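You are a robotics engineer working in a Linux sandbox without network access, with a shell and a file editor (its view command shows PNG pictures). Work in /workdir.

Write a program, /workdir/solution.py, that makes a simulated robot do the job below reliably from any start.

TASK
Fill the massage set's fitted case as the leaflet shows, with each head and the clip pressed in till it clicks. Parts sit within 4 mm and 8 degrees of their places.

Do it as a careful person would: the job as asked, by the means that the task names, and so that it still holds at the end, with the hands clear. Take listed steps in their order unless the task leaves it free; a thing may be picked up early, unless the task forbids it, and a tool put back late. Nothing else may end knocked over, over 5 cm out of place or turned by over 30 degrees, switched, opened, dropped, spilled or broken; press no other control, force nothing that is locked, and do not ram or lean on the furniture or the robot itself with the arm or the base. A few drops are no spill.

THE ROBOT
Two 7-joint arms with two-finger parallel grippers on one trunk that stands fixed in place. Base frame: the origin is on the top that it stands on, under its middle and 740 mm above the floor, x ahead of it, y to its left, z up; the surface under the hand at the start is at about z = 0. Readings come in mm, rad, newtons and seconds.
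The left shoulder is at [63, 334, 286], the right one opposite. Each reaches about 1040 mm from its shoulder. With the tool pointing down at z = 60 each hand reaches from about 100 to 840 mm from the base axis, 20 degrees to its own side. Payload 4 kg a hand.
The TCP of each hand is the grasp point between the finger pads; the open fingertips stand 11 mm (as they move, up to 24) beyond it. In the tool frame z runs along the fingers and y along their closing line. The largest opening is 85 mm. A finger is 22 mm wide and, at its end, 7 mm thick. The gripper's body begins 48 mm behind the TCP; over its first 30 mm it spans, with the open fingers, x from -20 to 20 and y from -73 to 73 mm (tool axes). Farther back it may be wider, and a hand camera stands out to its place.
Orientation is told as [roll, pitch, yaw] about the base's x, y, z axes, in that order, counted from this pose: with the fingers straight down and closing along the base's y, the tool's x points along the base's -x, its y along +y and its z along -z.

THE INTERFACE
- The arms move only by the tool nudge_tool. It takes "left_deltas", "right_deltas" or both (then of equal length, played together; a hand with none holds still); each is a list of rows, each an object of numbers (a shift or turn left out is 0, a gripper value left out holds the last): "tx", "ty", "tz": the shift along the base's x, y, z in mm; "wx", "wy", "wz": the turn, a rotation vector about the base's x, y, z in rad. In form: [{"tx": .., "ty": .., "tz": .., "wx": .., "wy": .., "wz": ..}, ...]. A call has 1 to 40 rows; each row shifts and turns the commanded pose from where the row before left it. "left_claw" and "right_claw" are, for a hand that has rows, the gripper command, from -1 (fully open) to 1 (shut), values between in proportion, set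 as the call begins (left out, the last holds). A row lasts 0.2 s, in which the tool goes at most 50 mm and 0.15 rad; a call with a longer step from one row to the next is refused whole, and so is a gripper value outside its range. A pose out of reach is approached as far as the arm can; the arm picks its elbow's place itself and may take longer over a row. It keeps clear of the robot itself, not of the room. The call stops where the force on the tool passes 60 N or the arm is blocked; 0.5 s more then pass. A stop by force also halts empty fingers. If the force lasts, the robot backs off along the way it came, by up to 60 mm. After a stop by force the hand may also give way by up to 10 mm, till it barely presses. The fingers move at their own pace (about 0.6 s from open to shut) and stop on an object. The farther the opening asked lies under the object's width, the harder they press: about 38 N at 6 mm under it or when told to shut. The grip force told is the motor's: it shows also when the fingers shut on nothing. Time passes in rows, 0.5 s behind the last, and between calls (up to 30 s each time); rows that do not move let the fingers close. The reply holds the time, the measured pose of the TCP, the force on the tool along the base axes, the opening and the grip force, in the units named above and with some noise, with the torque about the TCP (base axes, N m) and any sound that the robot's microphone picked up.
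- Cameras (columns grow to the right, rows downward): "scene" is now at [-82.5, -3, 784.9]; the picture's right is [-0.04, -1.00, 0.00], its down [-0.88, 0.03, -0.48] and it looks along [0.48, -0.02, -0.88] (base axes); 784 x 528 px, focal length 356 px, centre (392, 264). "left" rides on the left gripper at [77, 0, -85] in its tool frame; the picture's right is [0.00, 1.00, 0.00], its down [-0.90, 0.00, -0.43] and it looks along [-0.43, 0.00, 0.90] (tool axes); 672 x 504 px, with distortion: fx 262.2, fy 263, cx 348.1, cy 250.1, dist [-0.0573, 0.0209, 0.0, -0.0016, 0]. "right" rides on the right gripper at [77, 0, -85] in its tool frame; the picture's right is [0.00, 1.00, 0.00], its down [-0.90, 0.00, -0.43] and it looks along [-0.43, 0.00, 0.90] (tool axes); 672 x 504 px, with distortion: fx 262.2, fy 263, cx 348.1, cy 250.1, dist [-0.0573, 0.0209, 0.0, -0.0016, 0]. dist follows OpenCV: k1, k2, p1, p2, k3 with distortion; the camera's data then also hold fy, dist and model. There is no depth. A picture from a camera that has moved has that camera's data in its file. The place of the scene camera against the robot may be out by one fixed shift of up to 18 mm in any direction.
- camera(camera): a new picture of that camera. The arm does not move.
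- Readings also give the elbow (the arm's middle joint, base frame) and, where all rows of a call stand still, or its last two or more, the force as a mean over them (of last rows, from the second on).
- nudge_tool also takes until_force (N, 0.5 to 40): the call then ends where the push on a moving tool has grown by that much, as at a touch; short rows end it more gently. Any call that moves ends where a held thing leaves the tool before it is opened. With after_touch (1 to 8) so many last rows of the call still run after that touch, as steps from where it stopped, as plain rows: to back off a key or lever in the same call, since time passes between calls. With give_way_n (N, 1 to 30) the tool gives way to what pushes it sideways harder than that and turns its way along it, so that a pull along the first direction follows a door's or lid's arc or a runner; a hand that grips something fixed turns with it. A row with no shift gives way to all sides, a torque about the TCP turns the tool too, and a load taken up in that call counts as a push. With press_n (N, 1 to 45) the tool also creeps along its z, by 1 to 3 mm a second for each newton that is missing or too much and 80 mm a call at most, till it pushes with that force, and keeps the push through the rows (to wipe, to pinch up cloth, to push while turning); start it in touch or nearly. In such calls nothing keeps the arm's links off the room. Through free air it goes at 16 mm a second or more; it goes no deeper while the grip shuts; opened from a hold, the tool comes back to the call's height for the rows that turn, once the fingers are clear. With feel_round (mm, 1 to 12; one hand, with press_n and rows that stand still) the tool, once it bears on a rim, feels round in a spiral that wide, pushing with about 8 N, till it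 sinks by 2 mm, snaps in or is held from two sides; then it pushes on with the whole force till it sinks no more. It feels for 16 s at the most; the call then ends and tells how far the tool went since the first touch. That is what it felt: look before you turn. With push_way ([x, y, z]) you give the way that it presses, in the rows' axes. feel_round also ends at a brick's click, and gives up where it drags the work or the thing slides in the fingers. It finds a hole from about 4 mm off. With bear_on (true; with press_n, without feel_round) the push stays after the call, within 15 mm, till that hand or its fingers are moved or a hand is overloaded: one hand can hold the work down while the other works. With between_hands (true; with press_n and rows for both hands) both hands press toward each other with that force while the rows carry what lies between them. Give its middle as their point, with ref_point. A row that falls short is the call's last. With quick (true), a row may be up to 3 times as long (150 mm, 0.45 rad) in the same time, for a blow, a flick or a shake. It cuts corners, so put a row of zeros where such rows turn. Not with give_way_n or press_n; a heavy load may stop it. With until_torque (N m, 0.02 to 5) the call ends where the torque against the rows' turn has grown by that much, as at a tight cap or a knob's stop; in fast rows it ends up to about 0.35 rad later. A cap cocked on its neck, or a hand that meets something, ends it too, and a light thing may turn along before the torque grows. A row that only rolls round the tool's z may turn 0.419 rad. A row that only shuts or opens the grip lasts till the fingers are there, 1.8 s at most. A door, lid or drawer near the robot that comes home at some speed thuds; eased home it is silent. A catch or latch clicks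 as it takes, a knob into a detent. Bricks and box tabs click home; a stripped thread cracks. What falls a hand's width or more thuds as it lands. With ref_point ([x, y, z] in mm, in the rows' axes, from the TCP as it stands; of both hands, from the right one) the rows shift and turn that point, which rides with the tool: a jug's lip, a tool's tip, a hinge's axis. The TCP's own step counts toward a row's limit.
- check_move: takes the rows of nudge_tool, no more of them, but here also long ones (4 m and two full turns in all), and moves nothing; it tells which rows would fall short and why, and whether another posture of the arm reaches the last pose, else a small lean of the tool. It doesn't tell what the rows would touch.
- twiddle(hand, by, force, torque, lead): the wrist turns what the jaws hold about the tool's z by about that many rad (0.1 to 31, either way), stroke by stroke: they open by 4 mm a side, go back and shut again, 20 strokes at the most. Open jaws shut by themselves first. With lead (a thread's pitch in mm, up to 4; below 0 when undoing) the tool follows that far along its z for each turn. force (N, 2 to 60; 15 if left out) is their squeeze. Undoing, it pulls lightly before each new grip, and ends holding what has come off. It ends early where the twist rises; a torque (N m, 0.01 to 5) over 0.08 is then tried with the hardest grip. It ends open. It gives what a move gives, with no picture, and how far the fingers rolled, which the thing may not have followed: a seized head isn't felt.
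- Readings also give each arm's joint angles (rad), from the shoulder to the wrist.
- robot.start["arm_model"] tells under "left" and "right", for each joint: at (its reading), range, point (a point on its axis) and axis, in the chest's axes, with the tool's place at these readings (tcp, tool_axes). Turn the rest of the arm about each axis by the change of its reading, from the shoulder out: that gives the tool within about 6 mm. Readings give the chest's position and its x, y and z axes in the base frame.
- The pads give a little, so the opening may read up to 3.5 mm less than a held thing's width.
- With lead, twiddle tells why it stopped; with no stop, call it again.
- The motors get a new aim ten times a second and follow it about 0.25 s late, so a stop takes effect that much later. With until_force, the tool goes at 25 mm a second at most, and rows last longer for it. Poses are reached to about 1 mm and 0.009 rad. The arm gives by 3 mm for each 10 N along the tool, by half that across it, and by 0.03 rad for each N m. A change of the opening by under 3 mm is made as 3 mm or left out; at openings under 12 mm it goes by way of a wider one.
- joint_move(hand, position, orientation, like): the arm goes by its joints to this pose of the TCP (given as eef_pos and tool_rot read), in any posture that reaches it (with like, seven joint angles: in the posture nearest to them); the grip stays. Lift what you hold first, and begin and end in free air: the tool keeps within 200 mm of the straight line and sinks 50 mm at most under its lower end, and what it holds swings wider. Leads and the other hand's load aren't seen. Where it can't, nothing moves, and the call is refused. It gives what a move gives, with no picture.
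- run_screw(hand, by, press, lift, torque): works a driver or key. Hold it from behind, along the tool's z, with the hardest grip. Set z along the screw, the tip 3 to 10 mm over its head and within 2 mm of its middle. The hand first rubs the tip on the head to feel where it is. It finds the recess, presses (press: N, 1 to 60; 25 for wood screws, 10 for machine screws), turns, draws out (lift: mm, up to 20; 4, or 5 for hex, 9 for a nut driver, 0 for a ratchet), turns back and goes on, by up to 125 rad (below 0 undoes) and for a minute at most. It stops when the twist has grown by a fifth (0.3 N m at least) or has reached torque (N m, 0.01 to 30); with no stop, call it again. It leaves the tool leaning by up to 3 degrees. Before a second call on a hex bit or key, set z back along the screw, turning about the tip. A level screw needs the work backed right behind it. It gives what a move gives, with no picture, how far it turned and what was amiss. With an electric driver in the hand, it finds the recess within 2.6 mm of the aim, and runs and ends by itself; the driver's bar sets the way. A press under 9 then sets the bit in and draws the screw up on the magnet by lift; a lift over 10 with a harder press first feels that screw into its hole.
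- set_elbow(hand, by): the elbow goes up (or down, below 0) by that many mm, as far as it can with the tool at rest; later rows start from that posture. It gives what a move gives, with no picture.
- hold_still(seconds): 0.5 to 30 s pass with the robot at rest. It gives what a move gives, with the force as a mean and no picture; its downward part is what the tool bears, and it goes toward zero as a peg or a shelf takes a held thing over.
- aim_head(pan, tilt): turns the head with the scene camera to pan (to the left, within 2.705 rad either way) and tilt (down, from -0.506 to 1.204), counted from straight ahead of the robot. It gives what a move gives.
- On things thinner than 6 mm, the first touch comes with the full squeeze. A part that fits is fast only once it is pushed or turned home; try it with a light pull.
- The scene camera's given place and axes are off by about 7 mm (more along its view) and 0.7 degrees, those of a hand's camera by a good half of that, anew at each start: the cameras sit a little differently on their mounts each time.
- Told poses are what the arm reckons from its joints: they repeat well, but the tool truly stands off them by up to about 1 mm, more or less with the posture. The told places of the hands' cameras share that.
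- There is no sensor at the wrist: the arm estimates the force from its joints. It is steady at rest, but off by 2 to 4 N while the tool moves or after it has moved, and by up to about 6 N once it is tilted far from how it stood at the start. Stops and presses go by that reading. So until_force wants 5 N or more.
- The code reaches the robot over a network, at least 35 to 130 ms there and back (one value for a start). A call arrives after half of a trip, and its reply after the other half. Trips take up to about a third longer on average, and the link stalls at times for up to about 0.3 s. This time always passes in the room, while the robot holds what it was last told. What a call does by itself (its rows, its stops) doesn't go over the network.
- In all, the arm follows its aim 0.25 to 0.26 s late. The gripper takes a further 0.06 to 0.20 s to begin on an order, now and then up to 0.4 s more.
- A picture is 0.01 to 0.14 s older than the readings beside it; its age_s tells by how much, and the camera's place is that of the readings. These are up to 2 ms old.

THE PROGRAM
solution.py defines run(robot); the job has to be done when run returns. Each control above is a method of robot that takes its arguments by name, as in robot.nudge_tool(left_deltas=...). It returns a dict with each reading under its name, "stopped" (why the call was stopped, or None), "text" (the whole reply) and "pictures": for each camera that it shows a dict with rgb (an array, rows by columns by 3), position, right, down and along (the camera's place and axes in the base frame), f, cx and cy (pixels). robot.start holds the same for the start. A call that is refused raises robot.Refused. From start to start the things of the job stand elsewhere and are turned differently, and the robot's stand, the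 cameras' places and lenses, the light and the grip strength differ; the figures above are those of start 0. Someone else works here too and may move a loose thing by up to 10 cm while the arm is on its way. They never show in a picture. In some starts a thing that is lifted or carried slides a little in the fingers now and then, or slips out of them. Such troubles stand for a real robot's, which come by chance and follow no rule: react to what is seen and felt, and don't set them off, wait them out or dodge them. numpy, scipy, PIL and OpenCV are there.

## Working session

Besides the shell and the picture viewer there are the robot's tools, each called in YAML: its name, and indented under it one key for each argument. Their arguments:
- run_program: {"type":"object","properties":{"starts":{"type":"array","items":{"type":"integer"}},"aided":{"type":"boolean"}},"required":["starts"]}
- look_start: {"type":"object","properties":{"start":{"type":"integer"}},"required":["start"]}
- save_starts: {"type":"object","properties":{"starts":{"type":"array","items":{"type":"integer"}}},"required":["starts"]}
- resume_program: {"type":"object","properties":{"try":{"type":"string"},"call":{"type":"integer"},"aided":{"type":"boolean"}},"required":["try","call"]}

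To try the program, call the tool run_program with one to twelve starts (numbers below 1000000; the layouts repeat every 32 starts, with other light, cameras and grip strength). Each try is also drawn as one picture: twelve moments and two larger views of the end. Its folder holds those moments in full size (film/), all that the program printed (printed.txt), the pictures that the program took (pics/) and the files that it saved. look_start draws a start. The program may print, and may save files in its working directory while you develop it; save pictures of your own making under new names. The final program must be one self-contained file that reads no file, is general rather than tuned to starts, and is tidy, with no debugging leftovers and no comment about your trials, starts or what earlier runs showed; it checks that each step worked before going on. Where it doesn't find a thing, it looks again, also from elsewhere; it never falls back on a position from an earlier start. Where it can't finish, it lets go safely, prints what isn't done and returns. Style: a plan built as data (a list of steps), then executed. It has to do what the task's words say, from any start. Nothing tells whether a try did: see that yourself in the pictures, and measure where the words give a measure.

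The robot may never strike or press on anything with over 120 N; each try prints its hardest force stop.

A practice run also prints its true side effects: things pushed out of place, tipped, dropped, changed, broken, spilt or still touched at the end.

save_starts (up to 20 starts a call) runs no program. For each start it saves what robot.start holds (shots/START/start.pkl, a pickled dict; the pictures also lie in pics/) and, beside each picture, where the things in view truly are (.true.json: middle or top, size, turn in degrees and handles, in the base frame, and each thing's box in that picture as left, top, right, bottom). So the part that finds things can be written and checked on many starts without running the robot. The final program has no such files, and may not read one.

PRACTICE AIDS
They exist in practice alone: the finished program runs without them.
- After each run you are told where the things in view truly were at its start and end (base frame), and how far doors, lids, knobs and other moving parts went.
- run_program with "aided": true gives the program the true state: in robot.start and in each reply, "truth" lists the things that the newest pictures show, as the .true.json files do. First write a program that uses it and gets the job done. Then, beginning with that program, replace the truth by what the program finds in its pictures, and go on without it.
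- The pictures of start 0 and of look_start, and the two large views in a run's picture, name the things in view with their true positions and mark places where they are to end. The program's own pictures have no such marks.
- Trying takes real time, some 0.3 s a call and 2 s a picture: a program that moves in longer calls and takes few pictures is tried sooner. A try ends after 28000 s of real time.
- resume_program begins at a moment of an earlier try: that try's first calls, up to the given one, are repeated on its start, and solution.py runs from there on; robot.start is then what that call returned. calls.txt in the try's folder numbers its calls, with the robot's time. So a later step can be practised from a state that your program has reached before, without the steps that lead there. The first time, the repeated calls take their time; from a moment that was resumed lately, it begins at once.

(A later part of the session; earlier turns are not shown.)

```bash
cd /workdir && cat src/6_cell.py
```

```text
# ---------------------------------------------------------------------------- moving about

TABLE = box((-300, 1200), (-1500, 1500), (-100, 0))
ROW_KEYS = ("tx", "ty", "tz", "wx", "wy", "wz")


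def rows_between(A, B, step):
    """Equal rows that take the tool from pose A to pose B, each `step` mm long at the most."""
    change = np.r_[B[:3, 3] - A[:3, 3], Rotation.from_matrix(B[:3, :3] @ A[:3, :3].T).as_rotvec()]
    count = int(max(np.linalg.norm(change[:3]) / step, np.linalg.norm(change[3:]) / 0.1)) + 1
    return [dict(zip(ROW_KEYS, (change / count).tolist()))] * count


def tucked(joints):
    """The posture with the same bearing and roll whose hand hangs high over the table."""
    return np.array([joints[0] + 0.7 * joints[2], 0.15, 0, 1.55, 0, 1.44, joints[6]])


class Cell:
    """The robot in its room: what is known to stand where, and moves that keep clear of it."""

    def __init__(self, robot):
        self.robot = robot
        self.arms = {side: Arm(side, robot.start) for side in ("left", "right")}
        self.fixes = {camera: np.eye(4) for camera in ("scene", *self.arms)}
        self.latest = {}  # the newest view of each camera
        self.case, self.poses = None, {}
        self.walls, self.leaflets = [], []
        self.clicked = False
        self.failed = []  # strokes that went wrong
        self.clutter = [box((-300, 1200), (-1500, 1500), (0, 90))]  # till the table has been looked over

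    def other(self, arm):
        return self.arms["right" if arm.side == "left" else "left"]

    def parts(self, but=None):
        return [b.moved(T) for name, T in self.poses.items() if name != but for b in PARTS[name].boxes]

    def darks(self, but=None):
        """The dark things, before which a dark outline does not show."""
        return [b.moved(self.case) for b in CASE_DARKS] + [
            b.moved(T) for name, T in self.poses.items() if name != but and DARK in PARTS[name].colours
            for b in PARTS[name].boxes]

    def place_of(self, name):
        return self.case @ PARTS[name].place

    def over_case(self, point):
        return (np.abs(carry(inverse(self.case), point)) < CASE_BOX.half)[:2].all()

    def scenery(self):
        return self.walls + self.leaflets + [CASE_BOX.moved(self.case)]

    def solids(self, but=None):
        return [TABLE, *STAND, *self.scenery(), *self.clutter, *self.parts(but)]

    def call(self, control, **arguments):
        try:
            reply = getattr(self.robot, control)(**arguments)
        except self.robot.Refused as refusal:
            raise Trouble(f"{control} was refused: {refusal}") from refusal
        if "left_eef_pos" in reply:
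            for arm in self.arms.values():
                arm.read(reply)
        self.clicked |= any(sound in str(reply.get("heard")) for sound in ("snap", "click"))
        return reply

    def view(self, camera, picture):
        blockers = STAND + [b for arm in self.arms.values() for b in arm.boxes(arm.joints, arm.gap)]
        self.latest[camera] = View(picture, camera, self.fixes[camera], blockers)
        return self.latest[camera]

    def look(self, camera):
        return self.view(camera, self.call("camera", camera=camera)["pictures"][camera])

    def foresee(self, arm, tool):
        """The view that the arm's camera would have with the tool at that pose."""
        view = copy.copy(self.latest[arm.side])
        view.eye = tool @ arm.mount @ self.fixes[arm.side]
        view.blockers = STAND + [b.moved(tool) for b in hand_boxes(round(arm.gap))]
        return view

    def nudge(self, arm, rows, opening=None, **options):
        if opening is not None:
            options[f"{arm.side}_claw"] = float(np.clip(1 - 2 * opening / OPEN, -1, 1))
        return self.call("nudge_tool", **{f"{arm.side}_deltas": rows}, **options)

    def set_fingers(self, arm, opening):
        """Opens or shuts the fingers and waits till they are there."""
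        return self.nudge(arm, [{}] * 5, opening)

    def slide(self, arm, target, step=30, opening=None):
        """Moves the tool straight to the target through free air."""
        for _ in range(2):
            reply = self.nudge(arm, rows_between(arm.aim, target, step), opening)
            distance, angle = apart(arm.tool, target)
            arm.aim = target if distance < 1.5 and angle < 1 and not reply["stopped"] else arm.tool
            if reply["stopped"]:
                raise Trouble(f"the {arm.side} hand was stopped: {reply['stopped']}")
            if arm.aim is target:
                return
        if distance > 3 or angle > 2:
            raise Trouble(f"the {arm.side} hand fell short by {distance:.0f} mm and {angle:.0f} degrees")

    def feel(self, arm, target, force=8, step=5):
        """Moves the tool straight towards the target till it touches something; tells whether it did."""
        way = unit(target[:3, 3] - arm.aim[:3, 3])
        touched = bool(self.nudge(arm, rows_between(arm.aim, target, step), until_force=force)["stopped"])
        arm.aim = pose(touched * ((arm.tool - target)[:3, 3] @ way) * way) @ target
        return touched

    def room(self, arm, joints, solids):
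        """How far the whole arm with its load stays from the solids, for each row of joint angles."""
        return np.minimum(arm.room(joints, solids) - 5, hand_room(arm.forward(joints)[0], arm.gap, solids, arm.load))

    def path(self, arm, goal, solids):
        """Postures that lead to the goal, by straight moves of the joints that keep clear; or None."""
        ends = np.array([arm.joints, goal])
        least = self.room(arm, ends, solids) - 2
        stops = [*ends, *map(tucked, ends), tucked(ends.mean(0))]
        for joints, tool in zip(ends, arm.forward(ends)[0]):
            for way in (shift(z=90), shift(-60, 0, 180)):
                raised, there = arm.solve(way @ tool, joints[None])
                stops += list(raised[there])
        scatter = np.random.default_rng(len(stops)).uniform(-1, 1, (14, 7)) * (0.8, 0.4, 0.5, 0.4, 0.5, 0.4, 1)
        stops = np.vstack([stops, tucked(ends.mean(0)) + scatter])
        usable = np.r_[True, True, (arm.leeway(stops[2:]) > 0.1) & (self.room(arm, stops[2:], solids) > 20)]
        stops = stops[usable]

        def free(a, b):
            joints = np.linspace(a, b, int((np.abs(b - a) @ (24, 24, 16, 16, 12, 12, 5))) + 3)
            line = arm.forward(joints)[0][:, :3, 3]
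            way = unit(line[-1] - line[0])
            if (np.linalg.norm(np.cross(line - line[0], way), axis=1).max() > 170
                    or line[:, 2].min() < min(line[0, 2], line[-1, 2]) - 35):
                return False
            away = np.linalg.norm(line[:, None] - arm.forward(ends)[0][:, :3, 3], axis=2)
            return (self.room(arm, joints, solids) >= np.minimum((least + 0.08 * away).min(1), 18)).all()

        queue, settled = [(0.0, [0])], set()
        while queue:
            cost, trail = heapq.heappop(queue)
            if trail[-1] in settled or (len(trail) > 1 and not free(*stops[trail[-2:]])):
                continue
            if trail[-1] == 1:
                return stops[trail[1:]]
            settled.add(trail[-1])
            for k in set(range(len(stops))) - settled:
                heapq.heappush(queue, (cost + 1 + np.abs(stops[k] - stops[trail[-1]]).max(), trail + [k]))
        return None

    def follow(self, arm, postures, splits=2):
        """Moves the joints straight from posture to posture; a move that is refused is tried in halves."""
        for joints, tool in zip(postures, arm.forward(postures)[0]):
            try:
                reply = self.call("joint_move", hand=arm.side, position=tool[:3, 3].tolist(), like=joints.tolist(),
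                                  orientation=Rotation.from_matrix((tool @ DOWN)[:3, :3]).as_euler("xyz").tolist())
            except Trouble:
                if not splits:
                    raise
                self.follow(arm, np.linspace(arm.joints, joints, 3)[1:], splits - 1)
                continue
            arm.aim = arm.tool if reply["stopped"] else tool
            if reply["stopped"] or apart(arm.tool, tool)[0] > 10:
                raise Trouble(f"the {arm.side} arm did not get through: {reply['stopped']}")

    def park(self, arm, keep_free):
        """Takes the arm to a high place, away from the boxes."""
        solids = self.solids() + self.other(arm).boxes()
        places = np.array([tucked(arm.joints)] * 60)
        places[:, [0, 1, 6]] = list(product(-arm.sign * np.array([-0.3, 0, 0.3, 0.6, 1.0]), (0.15, -0.2),
                                            (arm.joints[6], -2.4, -1.2, 0, 1.2, 2.4)))
        places[:, 5] -= places[:, 1] - 0.15
        room = self.room(arm, places, keep_free)
        costs = np.abs(places - arm.joints) @ (1, 1, 0, 0, 0, 0, 1) + (40 - room) / 4
        for k in np.argsort(costs):
            if room[k] > 5 and self.room(arm, places[k:k + 1], solids)[0] > 20:
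                postures = self.path(arm, places[k], solids)
                if postures is not None:
                    return self.follow(arm, postures)
        raise Trouble(f"the {arm.side} arm can't get out of the way")

    def travel(self, arm, goal, beyond=(), meeting=False):
        """Takes the arm to a posture. The other arm first makes way for it and for the postures beyond."""
        other, solids = self.other(arm), self.solids()
        ends = np.array([goal, *beyond])
        postures = None
        if meeting or self.room(arm, ends, other.boxes()).min() > 25:
            postures = self.path(arm, goal, solids + other.boxes())
        if postures is None and not meeting:
            alone = self.path(arm, goal, solids)
            if alone is not None:
                trail = np.vstack([arm.joints, alone, ends])
                trail = np.vstack([np.linspace(a, b, 4) for a, b in zip(trail, trail[1:])])
                self.park(other, [b for joints in trail for b in arm.boxes(joints, arm.gap, arm.load)])
                postures = self.path(arm, goal, solids + other.boxes())
        if postures is None:
            raise Trouble(f"there is no free way for the {arm.side} arm")
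        self.follow(arm, postures)

    def easiest(self, arm, tool, solids, room=15):
        """The most convenient posture for that pose of the tool as (cost, joints), or None."""
        postures = arm.postures(tool)
        if not len(postures):
            return None
        free = arm.room(postures, solids)
        costs = (0.3 * np.abs(postures - arm.joints).max(1) + 0.8 * np.abs(postures[:, 2]) + (40 - free) / 15
                 + 4 * np.maximum(0.3 - arm.leeway(postures), 0) + 4 * np.maximum(0.4 - np.abs(postures[:, 5]), 0))
        k = np.argmin(costs + 100 * (free < room))
        return (costs[k], postures[k]) if free[k] >= room else None

    def vantages(self, arm, tools):
        """Those of the tool's poses that the arm can safely take, each as (cost, joints, tool)."""
        solids = self.solids()
        for tool in tools:
            if hand_room([tool], arm.gap, solids, arm.load)[0] > 30:
                found = self.easiest(arm, tool, solids, 25)
                if found:
                    yield (*found, tool)

    # ------------------------------------------------------------------------ getting to know the room

    def find_case_anew(self, views):
        """Finds the case in the views, or else with the head turned."""
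        for k, pan in enumerate([None] * len(views) + [0, 0.4, -0.4]):
            if pan is not None:
                self.call("aim_head", pan=pan, tilt=1.1)
            view = views[k] if pan is None else self.look("scene")
            found = find_case(view, self.parts() if self.poses else ())
            if found.good(0.6, 120):
                return levelled(found.pose), view
        raise Trouble("the case is not in sight")

    def take_bearings(self, views, margin):
        """Calibrates the cameras on the case, then finds the leaflets and the walls."""
        self.case, fixes = calibrate(self.case, views)
        self.fixes.update(fixes)
        self.leaflets = [Box(b.frame, b.half, margin) for b in map(LEAFLET_BOX.moved, find_leaflets(views))]
        back, left = find_walls(views, self.leaflets + [CASE_BOX.moved(self.case)])
        self.walls = [box((back - margin - 3, back + 900), (-1500, 1500), (0, 1500)),
                      box((-500, 1500), (left - margin - 3, left + 900), (0, 1500))]

    def circle(self, arm, middle, heights, most):
        """Views of a place from up to four sides, from those heights in turn."""
        homeward = unit((arm.points[1] - middle) * (1, 1, 0))
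        views, sides = [], [0, 1, 2, 3]
        while sides and len(views) < most:
            options = []
            for side, aside in product(sides, (0, 80, -80, 160, 240)):
                spot = middle + homeward * aside + (0, 0, heights[side % len(heights)])
                for cost, joints, _ in self.vantages(arm, [pose(spot) @ turn("z", 90 * side) @ DOWN]):
                    options.append((cost + abs(aside) / 50, side, joints))
            if not options:
                break
            _, side, joints = min(options, key=lambda option: option[0])
            sides.remove(side)
            with suppress(Trouble):
                self.travel(arm, joints)
                views.append(self.look(arm.side))
        return views

    def look_over(self, views, points, wanted, most):
        """Further views, each from where it adds most, till the points have been seen well enough."""
        others = self.leaflets + self.walls
        lack = wanted - sum(sight(view, points, others) for view in views) * np.ones(len(points))
        tools = [shift(x, y, 260) @ turn("z", yaw) @ turn("y", -lean) @ DOWN for x, y, yaw, lean in
                 product(range(140, 620, 110), range(-660, 700, 120), range(0, 360, 90), (0, 20))]
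        tools = [T for T in tools if np.linalg.norm(points - T[:3, 3], axis=1).min() < 400]
        options = [(arm, joints, sight(self.foresee(arm, tool), points, others)) for arm in self.arms.values()
                   for _, joints, tool in self.vantages(arm, [T for T in tools if T[1, 3] * arm.sign > -100])]
        more = []
        while options and len(more) < most:
            gains = [np.minimum(shown, np.maximum(lack, 0)) @ np.maximum(lack, 0)
                     / (6 + np.abs(joints - arm.joints).max()) for arm, joints, shown in options]
            if max(gains) < 0.001 * len(points):
                break
            arm, joints, _ = options.pop(int(np.argmax(gains)))
            with suppress(Trouble):
                self.travel(arm, joints)
                more.append(self.look(arm.side))
                lack -= sight(more[-1], points, others)
        return more

    def table_points(self):
        """Points all over the free table, as far as the hands reach."""
        points = np.array(list(product(range(30, 760, 30), range(-680, 800, 30), [15])), float)
        return points[clearance(points[:, None], 0, self.scenery() + STAND) > 15]

    def survey(self):
        views = [self.view(camera, picture) for camera, picture in self.robot.start["pictures"].items()]
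        self.case, view = self.find_case_anew(sorted(views, key=lambda view: view.camera != "scene"))
        views += [view] * (view not in views)
        self.take_bearings(views, margin=12)
        for arm in self.arms.values():
            views += self.circle(arm, self.case[:3, 3], (170, 240), most=4)
        self.take_bearings(views, margin=2)
        views += self.look_over(views, self.table_points(), wanted=2, most=8)
        views.append(self.look("scene"))
        self.take_bearings(views, margin=0)
        return views
```

```bash
cd /workdir && cat src/7_ways.py; cat dev.py; cat brief.py; cat ed.py
```

```text
# ---------------------------------------------------------------------------- ways to take and to put

UP = np.array([0.0, 0, 1])
DETOUR = 12  # the cost of laying a part down on its way
LAST_DROP = 6  # how far a held part may have to fall where the fingertips come down first


@dataclass
class Stroke:
    """A straight move of an arm from a free pose to one where it takes or leaves a load."""
    arm: Arm
    load: Load
    start: np.ndarray
    end: np.ndarray
    postures: np.ndarray  # at the start and at the end
    opening: float
    cost: float


def lowest(tool, gap):
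    return carry(tool, hand_skin(round(gap)))[:, 2].min()


def hold(grip, T, way, flip=1, pitch=0, roll=0):
    """The tool's pose for a grip on a part at T, with the fingers pointing about that way."""
    across = flip * T[:3, :3] @ grip.across
    way = unit(way - (way @ across) * across)
    frame = pose(carry(T, grip.at), np.column_stack([np.cross(across, way), across, way]))
    return frame @ turn("x", roll) @ turn("y", pitch) @ shift(z=grip.depth - tip_reach(grip.width))


def holds(name, T, level):
    """The ways to hold a part that lies at T, as (awkwardness, tool, load), the plainest first."""
    part, found = PARTS[name], []
    on_end = abs(T[2, 2]) > 0.9
    grips = part.side_grips if T[2, 2] < 0.9 and part.side_grips else part.top_grips
    for P, grip in product(part.alike(T) if on_end else [T], grips):
        if abs(P[2, :3] @ grip.across) > 0.45:
            continue
        flips = (1,) if on_end and part.turns != 1 else (1, -1)
        for flip, pitch, roll in product(flips, range(-45, 46, 15), range(-30, 31, 15) if grip.rolls else [0]):
            tool = hold(grip, P, -UP, flip, pitch, roll)
            back = max(level + 2 - min(lowest(tool, grip.width), lowest(tool, grip.width + 14)), 0) / -tool[2, 2]
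            if back < grip.depth - 1.5:
                tool = tool @ shift(z=-back)
                awkwardness = grip.cost + abs(pitch) / 10 + abs(roll) / 6
                found.append((awkwardness, tool, Load(name, inverse(tool) @ P, grip.width)))
    return sorted(found, key=lambda option: option[0])


def second_holds(load):
    """The holds from above that the other hand can take on a held part, as (cost, its tool, its load).

    The other tool's pose is given in the frame of the first one.
    """
    part, found = PARTS[load.name], []
    giver = hand_boxes(round(load.width + 10))
    for P, grip in product(part.alike(load.pose), part.top_grips):
        tool = hold(grip, P, -P[:3, 2])
        room = hand_room([tool @ shift(z=-back) for back in (0, 20, 40)], grip.width + 14, giver).min()
        if room > 2 and 50 < angle_between(tool[:3, 2], UP) < 150:
            crossed = grip.cost + 2 * abs(tool[1, 1])
            found.append((max(8 - room, 0) / 2 + crossed, tool, Load(load.name, inverse(tool) @ P, grip.width)))
    return sorted(found, key=lambda option: option[0])


class Planner(Cell):
    """Works out how a part gets from where it lies into its place."""

    def stroke(self, arm, end, load, backs, solids, spares=(20, 13, 8)):
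        """A clear stroke to the pose `end`, from the first of the offsets `backs` that allows one."""
        spares = [spare for spare in spares if load.width + spare <= OPEN]
        for back, spare in product(backs, spares):
            tools = [pose(share * back) @ end for share in (0, 0.12, 0.25, 0.5, 0.75, 1)]
            room = hand_room(tools, load.width + spare, solids).min()
            if room < (5 if spare > spares[-1] else 2):
                continue
            found = self.easiest(arm, end, solids + [TABLE], 8)
            if found is None:
                return None
            joints, there = arm.solve(tools[-1], found[1][None])
            if there[0] and arm.leeway(joints[0]) > 0.06 and arm.room(joints, solids)[0] > 8:
                cost = found[0] + max(12 - room, 0) / 4 + (spares[0] - spare) / 10
                cost += 4 * max(0.3 - arm.leeway(joints[0]), 0) + (back is not backs[0])
                return Stroke(arm, load, tools[-1], end, np.array([joints[0], found[1]]), load.width + spare, cost)
        return None

    def beside(self, name, level):
        """The solids that a hand has to keep clear of over a surface at that level."""
        return [*STAND, *self.walls, *self.leaflets, *self.clutter, *self.parts(but=name),
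                *([] if level else [CASE_BOX.moved(self.case)])]

    def way_down(self, arm, load, T, level):
        """The stroke that takes or leaves the load at pose T, on a surface at that level; or None."""
        end = T @ inverse(load.pose)
        short = max(level + 1 - lowest(end, load.width), 0)
        if short > (LAST_DROP if load is arm.load else 0) or end[2, 2] > -0.55:
            return None
        end, up = shift(z=short) @ end, unit(UP - end[2, 1] * end[:3, 1])
        return self.stroke(arm, end, load, [100 * up, -100 * end[:3, 2], 60 * up], self.beside(load.name, level))

    def way_in(self, arm, load):
        """The stroke that puts the load in its place; or None."""
        part = PARTS[load.name]
        strokes = []
        for T in part.alike(self.place_of(load.name)):
            end = T @ inverse(load.pose)
            if (lowest(end, load.width) > FOAM_TOP - (LAST_DROP if load is arm.load else 2.5) and end[2, 2] < -0.8
                    and not any(within(end, missed, 12, 10) for missed in load.misses)):
                strokes.append(self.stroke(arm, end, load, [95 * UP], self.beside(load.name, FOAM_TOP), (12, 8)))
        return self.cheapest(strokes)

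    def onward(self, arm, load):
        """The cost of getting a held part into its place without laying it down; inf if it can't be done."""
        stroke = self.way_in(arm, load)
        if stroke:
            return stroke.cost
        for cost, _, second in second_holds(load)[:1]:
            stroke = self.way_in(self.other(arm), second)
            if stroke:
                return cost + stroke.cost
        return np.inf

    def way_to_take(self, name, T, most=np.inf):
        """The best stroke for taking the part from T, of a cost below `most`; or None.

        One that needs the part laid down again on the way counts as costly.
        """
        level = FOAM_TOP * self.over_case(carry(T, PARTS[name].middle))
        own = [b.moved(T) for b in PARTS[name].boxes]
        best = None
        for awkwardness, tool, load in holds(name, T, level):
            if awkwardness >= most:
                break
            if hand_room([tool], min(load.width + 20, OPEN), own)[0] < 1:
                continue
            for arm in self.arms.values():
                stroke = self.way_down(arm, load, tool @ load.pose, level)
                if stroke and awkwardness + stroke.cost < most and not self.has_failed(stroke):
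                    stroke.cost += awkwardness + min(self.onward(arm, load), DETOUR)
                    if stroke.cost < most:
                        best, most = stroke, stroke.cost
        return best

    def way_to_touch(self, name, spot):
        """The stroke that sets shut fingers on that spot of a part that is in its place; or None."""
        T, solids = self.place_of(name), self.beside(name, FOAM_TOP)
        ends = [hold(Grip(spot, (0, 1, 0), 0, 0), T, -UP, flip) for flip in (1, -1)]
        strokes = [self.stroke(arm, end, Load(name, inverse(end) @ T, 0), [50 * UP], solids, (0,))
                   for arm, end in product(self.arms.values(), ends)]
        return self.cheapest(strokes)

    def cheapest(self, strokes):
        strokes = [stroke for stroke in strokes if stroke and not self.has_failed(stroke)]
        return min(strokes, key=lambda stroke: stroke.cost, default=None)

    def has_failed(self, stroke):
        return any(other.arm is stroke.arm and within(other.end, stroke.end, 12, 10) for other in self.failed)

    def way_across(self, giver, load):
        """The strokes of both arms for passing the load to the other hand in the air; or None."""
        taker, solids = self.other(giver), self.solids(but=load.name)
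        best, most = None, np.inf
        for cost, tool, second in second_holds(load)[:4]:
            if not self.way_in(taker, second):
                continue
            middle = carry(load.pose, PARTS[load.name].middle)
            down, over = unit(UP + tool[:3, 2]), unit(UP - tool[:3, 2]) * taker.sign
            meeting = pose(middle, np.column_stack([np.cross(over, -down), over, -down]))
            for x, y, z, yaw in product((370, 310, 430), (0, 90, -90), (160, 220), (0, 25, -25)):
                detour = cost + abs(x - 370) / 100 + abs(y) / 150 + (z - 160) / 50 + abs(yaw) / 40
                end = shift(x, y, z) @ turn("z", yaw) @ inverse(meeting)
                if detour + 0.5 >= most or hand_room([end], load.width + 22, solids, load)[0] < 25:
                    continue
                giving = self.stroke(giver, end, load, [-55 * end[:3, 2]], solids, (22,))
                taking = giving and self.stroke(taker, end @ tool, second, [-60 * (end @ tool)[:3, 2]], solids, (14,))
                if (taking and detour + giving.cost + taking.cost < most and not self.has_failed(taking)
                        and taker.room(taking.postures, giver.boxes(giving.postures[1], load.width)).min() > 15):
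                    best, most = (giving, taking), detour + giving.cost + taking.cost
        return best

    def way_to_set_down(self, arm, load, useful=True):
        """The stroke that lays the load on a free spot; if `useful`, one from which it gets on directly."""
        part, solids = PARTS[load.name], self.beside(load.name, 0)
        spots = np.array(list(product(range(120, 620, 25), range(-560, 600, 25), [20])), float)
        room = clearance(spots[:, None], part.size - 10, solids)
        costs = np.hypot(spots[:, 0] - 300, spots[:, 1]) / 150 + (40 - room) / 8 + 100 * (room < 15)
        for _ in range(25):
            spot = spots[costs.argmin()]
            if costs.min() > 100:
                break
            costs[np.linalg.norm(spots - spot, axis=1) < 60] = np.inf
            options = []
            for rest, yaw in product(part.rests, range(0, 360, 30)):
                T = part.resting(spot, yaw, rest)
                stroke = self.way_down(arm, load, T, 0)
                if stroke and clearance(carry(T, part.skin), 0, solids) > 15 and not self.has_failed(stroke):
                    options.append((stroke, T))
            for stroke, T in sorted(options, key=lambda option: option[0].cost)[:5]:
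                if not useful or self.way_to_take(load.name, T, most=DETOUR):
                    return stroke
        return None

    def way_straight_down(self, arm):
        """The stroke that lowers the load onto whatever lies under it."""
        end = shift(z=-carry(arm.tool @ arm.load.pose, PARTS[arm.load.name].cloud)[:, 2].min()) @ arm.tool
        return Stroke(arm, arm.load, arm.tool, end, np.array([arm.joints] * 2), min(arm.load.width + 15, OPEN), 0)



# ======================================================================== practice wrapper
import pickle as _pickle, time as _time, traceback as _tb
np.set_printoptions(precision=2, suppress=True, linewidth=220)
_print, _LINES = print, []
def print(*a):
    s = ' '.join(map(str, a)); _LINES.append(s)
    if s.startswith(('FINAL BAD', 'Stopping', 'Not in', 'The case', 'Traceback', 'calls')): _print(s[:1500] if s.startswith('Tr') else s[:150])
class _Spy:
    def __init__(s, robot):
        s.r, s.Refused, s.start, s.log, s.n, s.truth, s.clock = robot, robot.Refused, robot.start, [], 0, {}, 0
        s.keep('start', {}, robot.start)
    def keep(s, name, kw, rep):
        r = dict(rep)
        if 'pictures' in r: r['pictures'] = {c: {k: v for k, v in p.items() if k != 'rgb'} for c, p in r['pictures'].items()}
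        s.log.append((s.n, name, kw, r)); s.clock = rep.get('clock', s.clock)
        for t in rep.get('truth', None) or []: s.truth[t['name']] = t
    def __getattr__(s, name):
        def f(**kw):
            s.n += 1
            try: rep = getattr(s.r, name)(**kw)
            except s.Refused as e:
                s.log.append((s.n, name, kw, {'refused': str(e)})); print('   REFUSED', s.n, name, e); raise
            s.keep(name, kw, rep)
            ex = [l[:200] for l in rep['text'].split('\n') if not l.startswith(('left_', 'right_', 'clock', 'chest', 'head pan', 'truth')) and 'joints allow' not in l and 'by as much as was asked' not in l]
            if ex and name not in ('camera', 'check_move'): print('   TEXT', s.n, name, ex)
            return rep
        return f
_run = run
def run(robot):
    global SPY
    SPY = _Spy(robot); t0 = _time.time()
    try:
        _run(SPY)
        if 'truth' in robot.start: _final()
    except Exception: print(_tb.format_exc())
    finally:
        _pickle.dump(SPY.log, open('log.pkl', 'wb')); _pickle.dump(globals().get('REC'), open('rec.pkl', 'wb'))
        print('calls', SPY.n, 'clock', SPY.clock, 'real', round(_time.time() - t0), 'cpu', round(_time.process_time()))
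        open('dbg.txt', 'w').write('\n'.join(_LINES) + '\n')
_KEY = dict(gun='display massage gun', battery='battery pack', charger='charger', bottle='oil bottle', clip='holding clip')
def _tru(n): return SPY.truth.get(_KEY.get(n, n + ' head'))
def _final():
    SPY.truth = {}
    for c in ('left', 'right', 'scene'): SPY.camera(camera=c)
    c = SPY.truth['fitted case']; C = shift(*c['centre'][:2]) @ turn('z', c['yaw']); out = []; bad = []
    for n, p in PARTS.items():
        t = _tru(n)
        if not t: out.append(n + ' unseen'); continue
        e = np.linalg.norm(carry(C @ p.place, p.middle) - t['centre']); per = {0: 0, 1: 360, 2: 180}[p.turns]
        y = per and abs((t['yaw'] - c['yaw'] + per / 2) % per - per / 2)
        out.append(f"{n} {e:.1f}/{t['tilt']}/{y:.0f}")
        if e > 3.5 or t['tilt'] > 6 or y > 6: bad.append(n)
    print('FINAL', 'BAD ' + str(bad) if bad else 'OK', ' '.join(out))
def _say(*a): print(f'[{SPY.n} {SPY.clock:.0f}s]', *a)
def _wrap(cls, name, before=None, after=None):
    f = getattr(cls, name)
    def g(self, *a, **k):
        b = before(self, *a, **k) if before else None
        r = f(self, *a, **k)
        if after: after(self, r, b, *a, **k)
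        return r
    setattr(cls, name, g)
def _err(n, T):
    t = _tru(n); return None if not t else (carry(T, PARTS[n].middle) - t['centre']).round(1)
def _tw(T): return untwist(T) * [1, 1, 1, 57.3, 57.3, 57.3]
def _lean(T): return round(angle_between(T[:3, 2], -UP))
def _hand(a):
    t = _tru(a.load.name); T = a.tool @ a.load.pose
    return t and f"err {_err(a.load.name, T)} tilt {angle_between(T[:3, 2], UP):.0f}/{t['tilt']}"
if 'Job' in globals():
    _wrap(Job, 'take_stock', after=lambda s, r, b: _say('stock', {n: (None if n not in s.poses or _err(n, s.poses[n]) is None else round(float(np.linalg.norm(_err(n, s.poses[n]))))) for n in PARTS}, 'clutter', len(s.clutter)))
    _wrap(Job, 'carry_out', before=lambda s, a, n: _say('=====', n))
    _wrap(Job, 'go_to_start', before=lambda s, k: _say('stroke', k.arm.side, k.load.name, 'at', k.end[:3, 3].round(), 'lean', _lean(k.end), 'w', k.load.width, 'cost', round(k.cost, 1)))
    _wrap(Job, 'hand_over', before=lambda s, g, t: _say('handover', g.end[:3, 3].round(), _tw(inverse(g.end) @ t.end).round()))
    _wrap(Job, 'find_again', before=lambda s, n: _say('FIND AGAIN', n), after=lambda s, r, b, n: _say(' found', _err(n, s.poses[n]), _tru(n)))
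    _wrap(Job, 'park', before=lambda s, a, k: _say('park', a.side))
    _wrap(Job, 'feel', after=lambda s, r, b, a, T, **k: (r or apart(a.tool, T)[0] > 1.5) and _say(' feel', k, 'miss', a.tool[:3, 3] - T[:3, 3], 'F', a.force, 'gap', a.gap, r, a.load and f'bottom {(a.tool @ a.load.pose)[2, 3]:.1f}'))
    def _fits():
        r = ' '.join(_FITS[:3]) + (f' +{len(_FITS) - 3}' if len(_FITS) > 3 else ''); _FITS.clear(); return r
    _FITS = []
    _wrap(Job, 'check_load', before=lambda s, a, v: (_FITS.clear(), a.load.pose)[1], after=lambda s, r, b, a, v: _say(' load', len(v), _fits(), _tw(shift(z=-10) @ a.load.pose @ inverse(b) @ shift(z=10)).round(1), _hand(a), 'gap', a.gap))
    _wrap(Job, 'refit', before=lambda s, k, h: _FITS.clear(), after=lambda s, r, b, k, h: _say(' refit', _fits(), _err(k.load.name, r)))
    _wrap(Job, 'case_in', after=lambda s, r, b, v, a: _say(' case', _tw(inverse(s.case) @ r).round(1)) if apart(s.case, r)[0] > 1.5 else 0)
    _wrap(Job, 'carry_out', after=lambda s, r, b, a, n: _say(' SEAT', n))
    _fit_part = fit_part
    def fit_part(part, T, views, *a, **k):
        r = _fit_part(part, T, views, *a, **k)
        _FITS.append(f'({r.share:.2f} n{r.count} {apart(T, r.pose)[0]:.1f}/{apart(T, r.pose)[1]:.1f})')
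        return r
    REC = []
    def _rec(kind, name, T, views, s): REC.extend((getattr(v, 'n', 0), kind, name, T.copy(), v.eye.copy()) for v in views)
    _wrap(Job, 'look', after=lambda s, r, b, c: setattr(r, 'n', SPY.n))
    _wrap(Job, 'check_load', after=lambda s, r, b, a, v: _rec('load', a.load.name, a.tool @ a.load.pose, v, s))
    _wrap(Job, 'case_in', after=lambda s, r, b, v, a: _rec('case', 'case', r, [v], s))
    _wrap(Job, 'refit', after=lambda s, r, b, k, h: _rec('refit', k.load.name, r, [s.latest[k.arm.side]], s))
import sys,glob,re
for a in [x for x in sys.argv[1:] if x!='-v']:
  for f in sorted(glob.glob(f'/workdir/runs/{a}*/dbg.txt')):
    out=[];cur=None
    for l in open(f):
        l=l.rstrip()
        if '=====' in l: cur=[l.split()[-1]+l.split()[0]+':']; out.append(cur); continue
        if cur is None:
            if 'stock' in l: print(f.split('/')[-2],'stock',[x for x in re.findall(r"'(\w+)': (\w+)",l) if x[1]=='None' or int(x[1])>4])
            elif 'park' not in l: print('  ',l[:200])
            continue
        if ' stroke ' in l: cur.append(l.split()[3][0].upper()+('t' if ' w 0 ' in l else l.split('lean ')[1].split()[0]))
        elif 'handover' in l: cur.append('x')
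        elif ' feel ' in l and "'force': 10" in l: cur.append('b'+l.split()[-1])
        elif ' feel ' in l and 'force' in l: cur.append('p'+l.split("'force': ")[1][:2])
        elif ' feel ' in l and 'gap 0.' in l: cur.append('h%.1f'%(float(l[l.index('miss [')+6:].split(']')[0].split()[2])-15))
        elif ' feel ' in l and 'True' in l: cur.append('touch')
        elif 'heard' in l: cur.append(re.search(r'heard: ([\w ,]+)',l).group(1))
        elif 'first touch' in l: cur.append('round'+l[l.index('touch: ')+7:l.index(']')+1].replace(' ',''))
        elif 'SEAT' in l: pass
        elif 'REFUSED' in l: cur.append('refused')
        elif 'FIND' in l: cur.append('FIND'+l.split()[0])
        elif ' found ' in l: cur.append('found'+l[l.index(' [',5):l.index('{')]+'tilt'+l.split("'tilt': ")[1].split(',')[0]+' z'+l.split("'foot_top_z': [")[1].split(',')[0] if '{' in l else 'found?')
        elif ' load ' in l and ' +' in l: cur.append('slip?'+l[l.rindex(' [',0,l.index(' err')):l.index(' gap')].replace('  ',' ') if ' err' in l else 'slip?')
        elif l.startswith(('FINAL','calls')): out.append([l if 'BAD' in l or 'calls' in l else 'FINAL OK worst '+str(max(map(float,re.findall(r' ([\d.]+)/',l))))+' unseen '+str(l.count('unseen'))])
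        elif not l.startswith(('[',' ')): cur.append('<'+l.split(': ',1)[-1][:80]+'>')
    plain=r'^\w+\[\d+: [LR]\d+ (x )?(refused )?[LR]\d+ (refused )?b[\d.]+ (round\S+ )?(snap ?|p18 ?|[LR]t h-?[01]\.\d ?)+(<The case is filled.>)?$'
    for c in out:
        s=' '.join(c)
        if '-v' in sys.argv or not re.match(plain,s): print('  ',s[:900])
import os; os.chdir('/workdir')
import glob
def sub(f,a,b):
    f=glob.glob(f'src/{f}_*.py')[0] if isinstance(f,int) else f
    s=open(f).read(); assert s.count(a)==1,(f,s.count(a),a); open(f,'w').write(s.replace(a,b))
```

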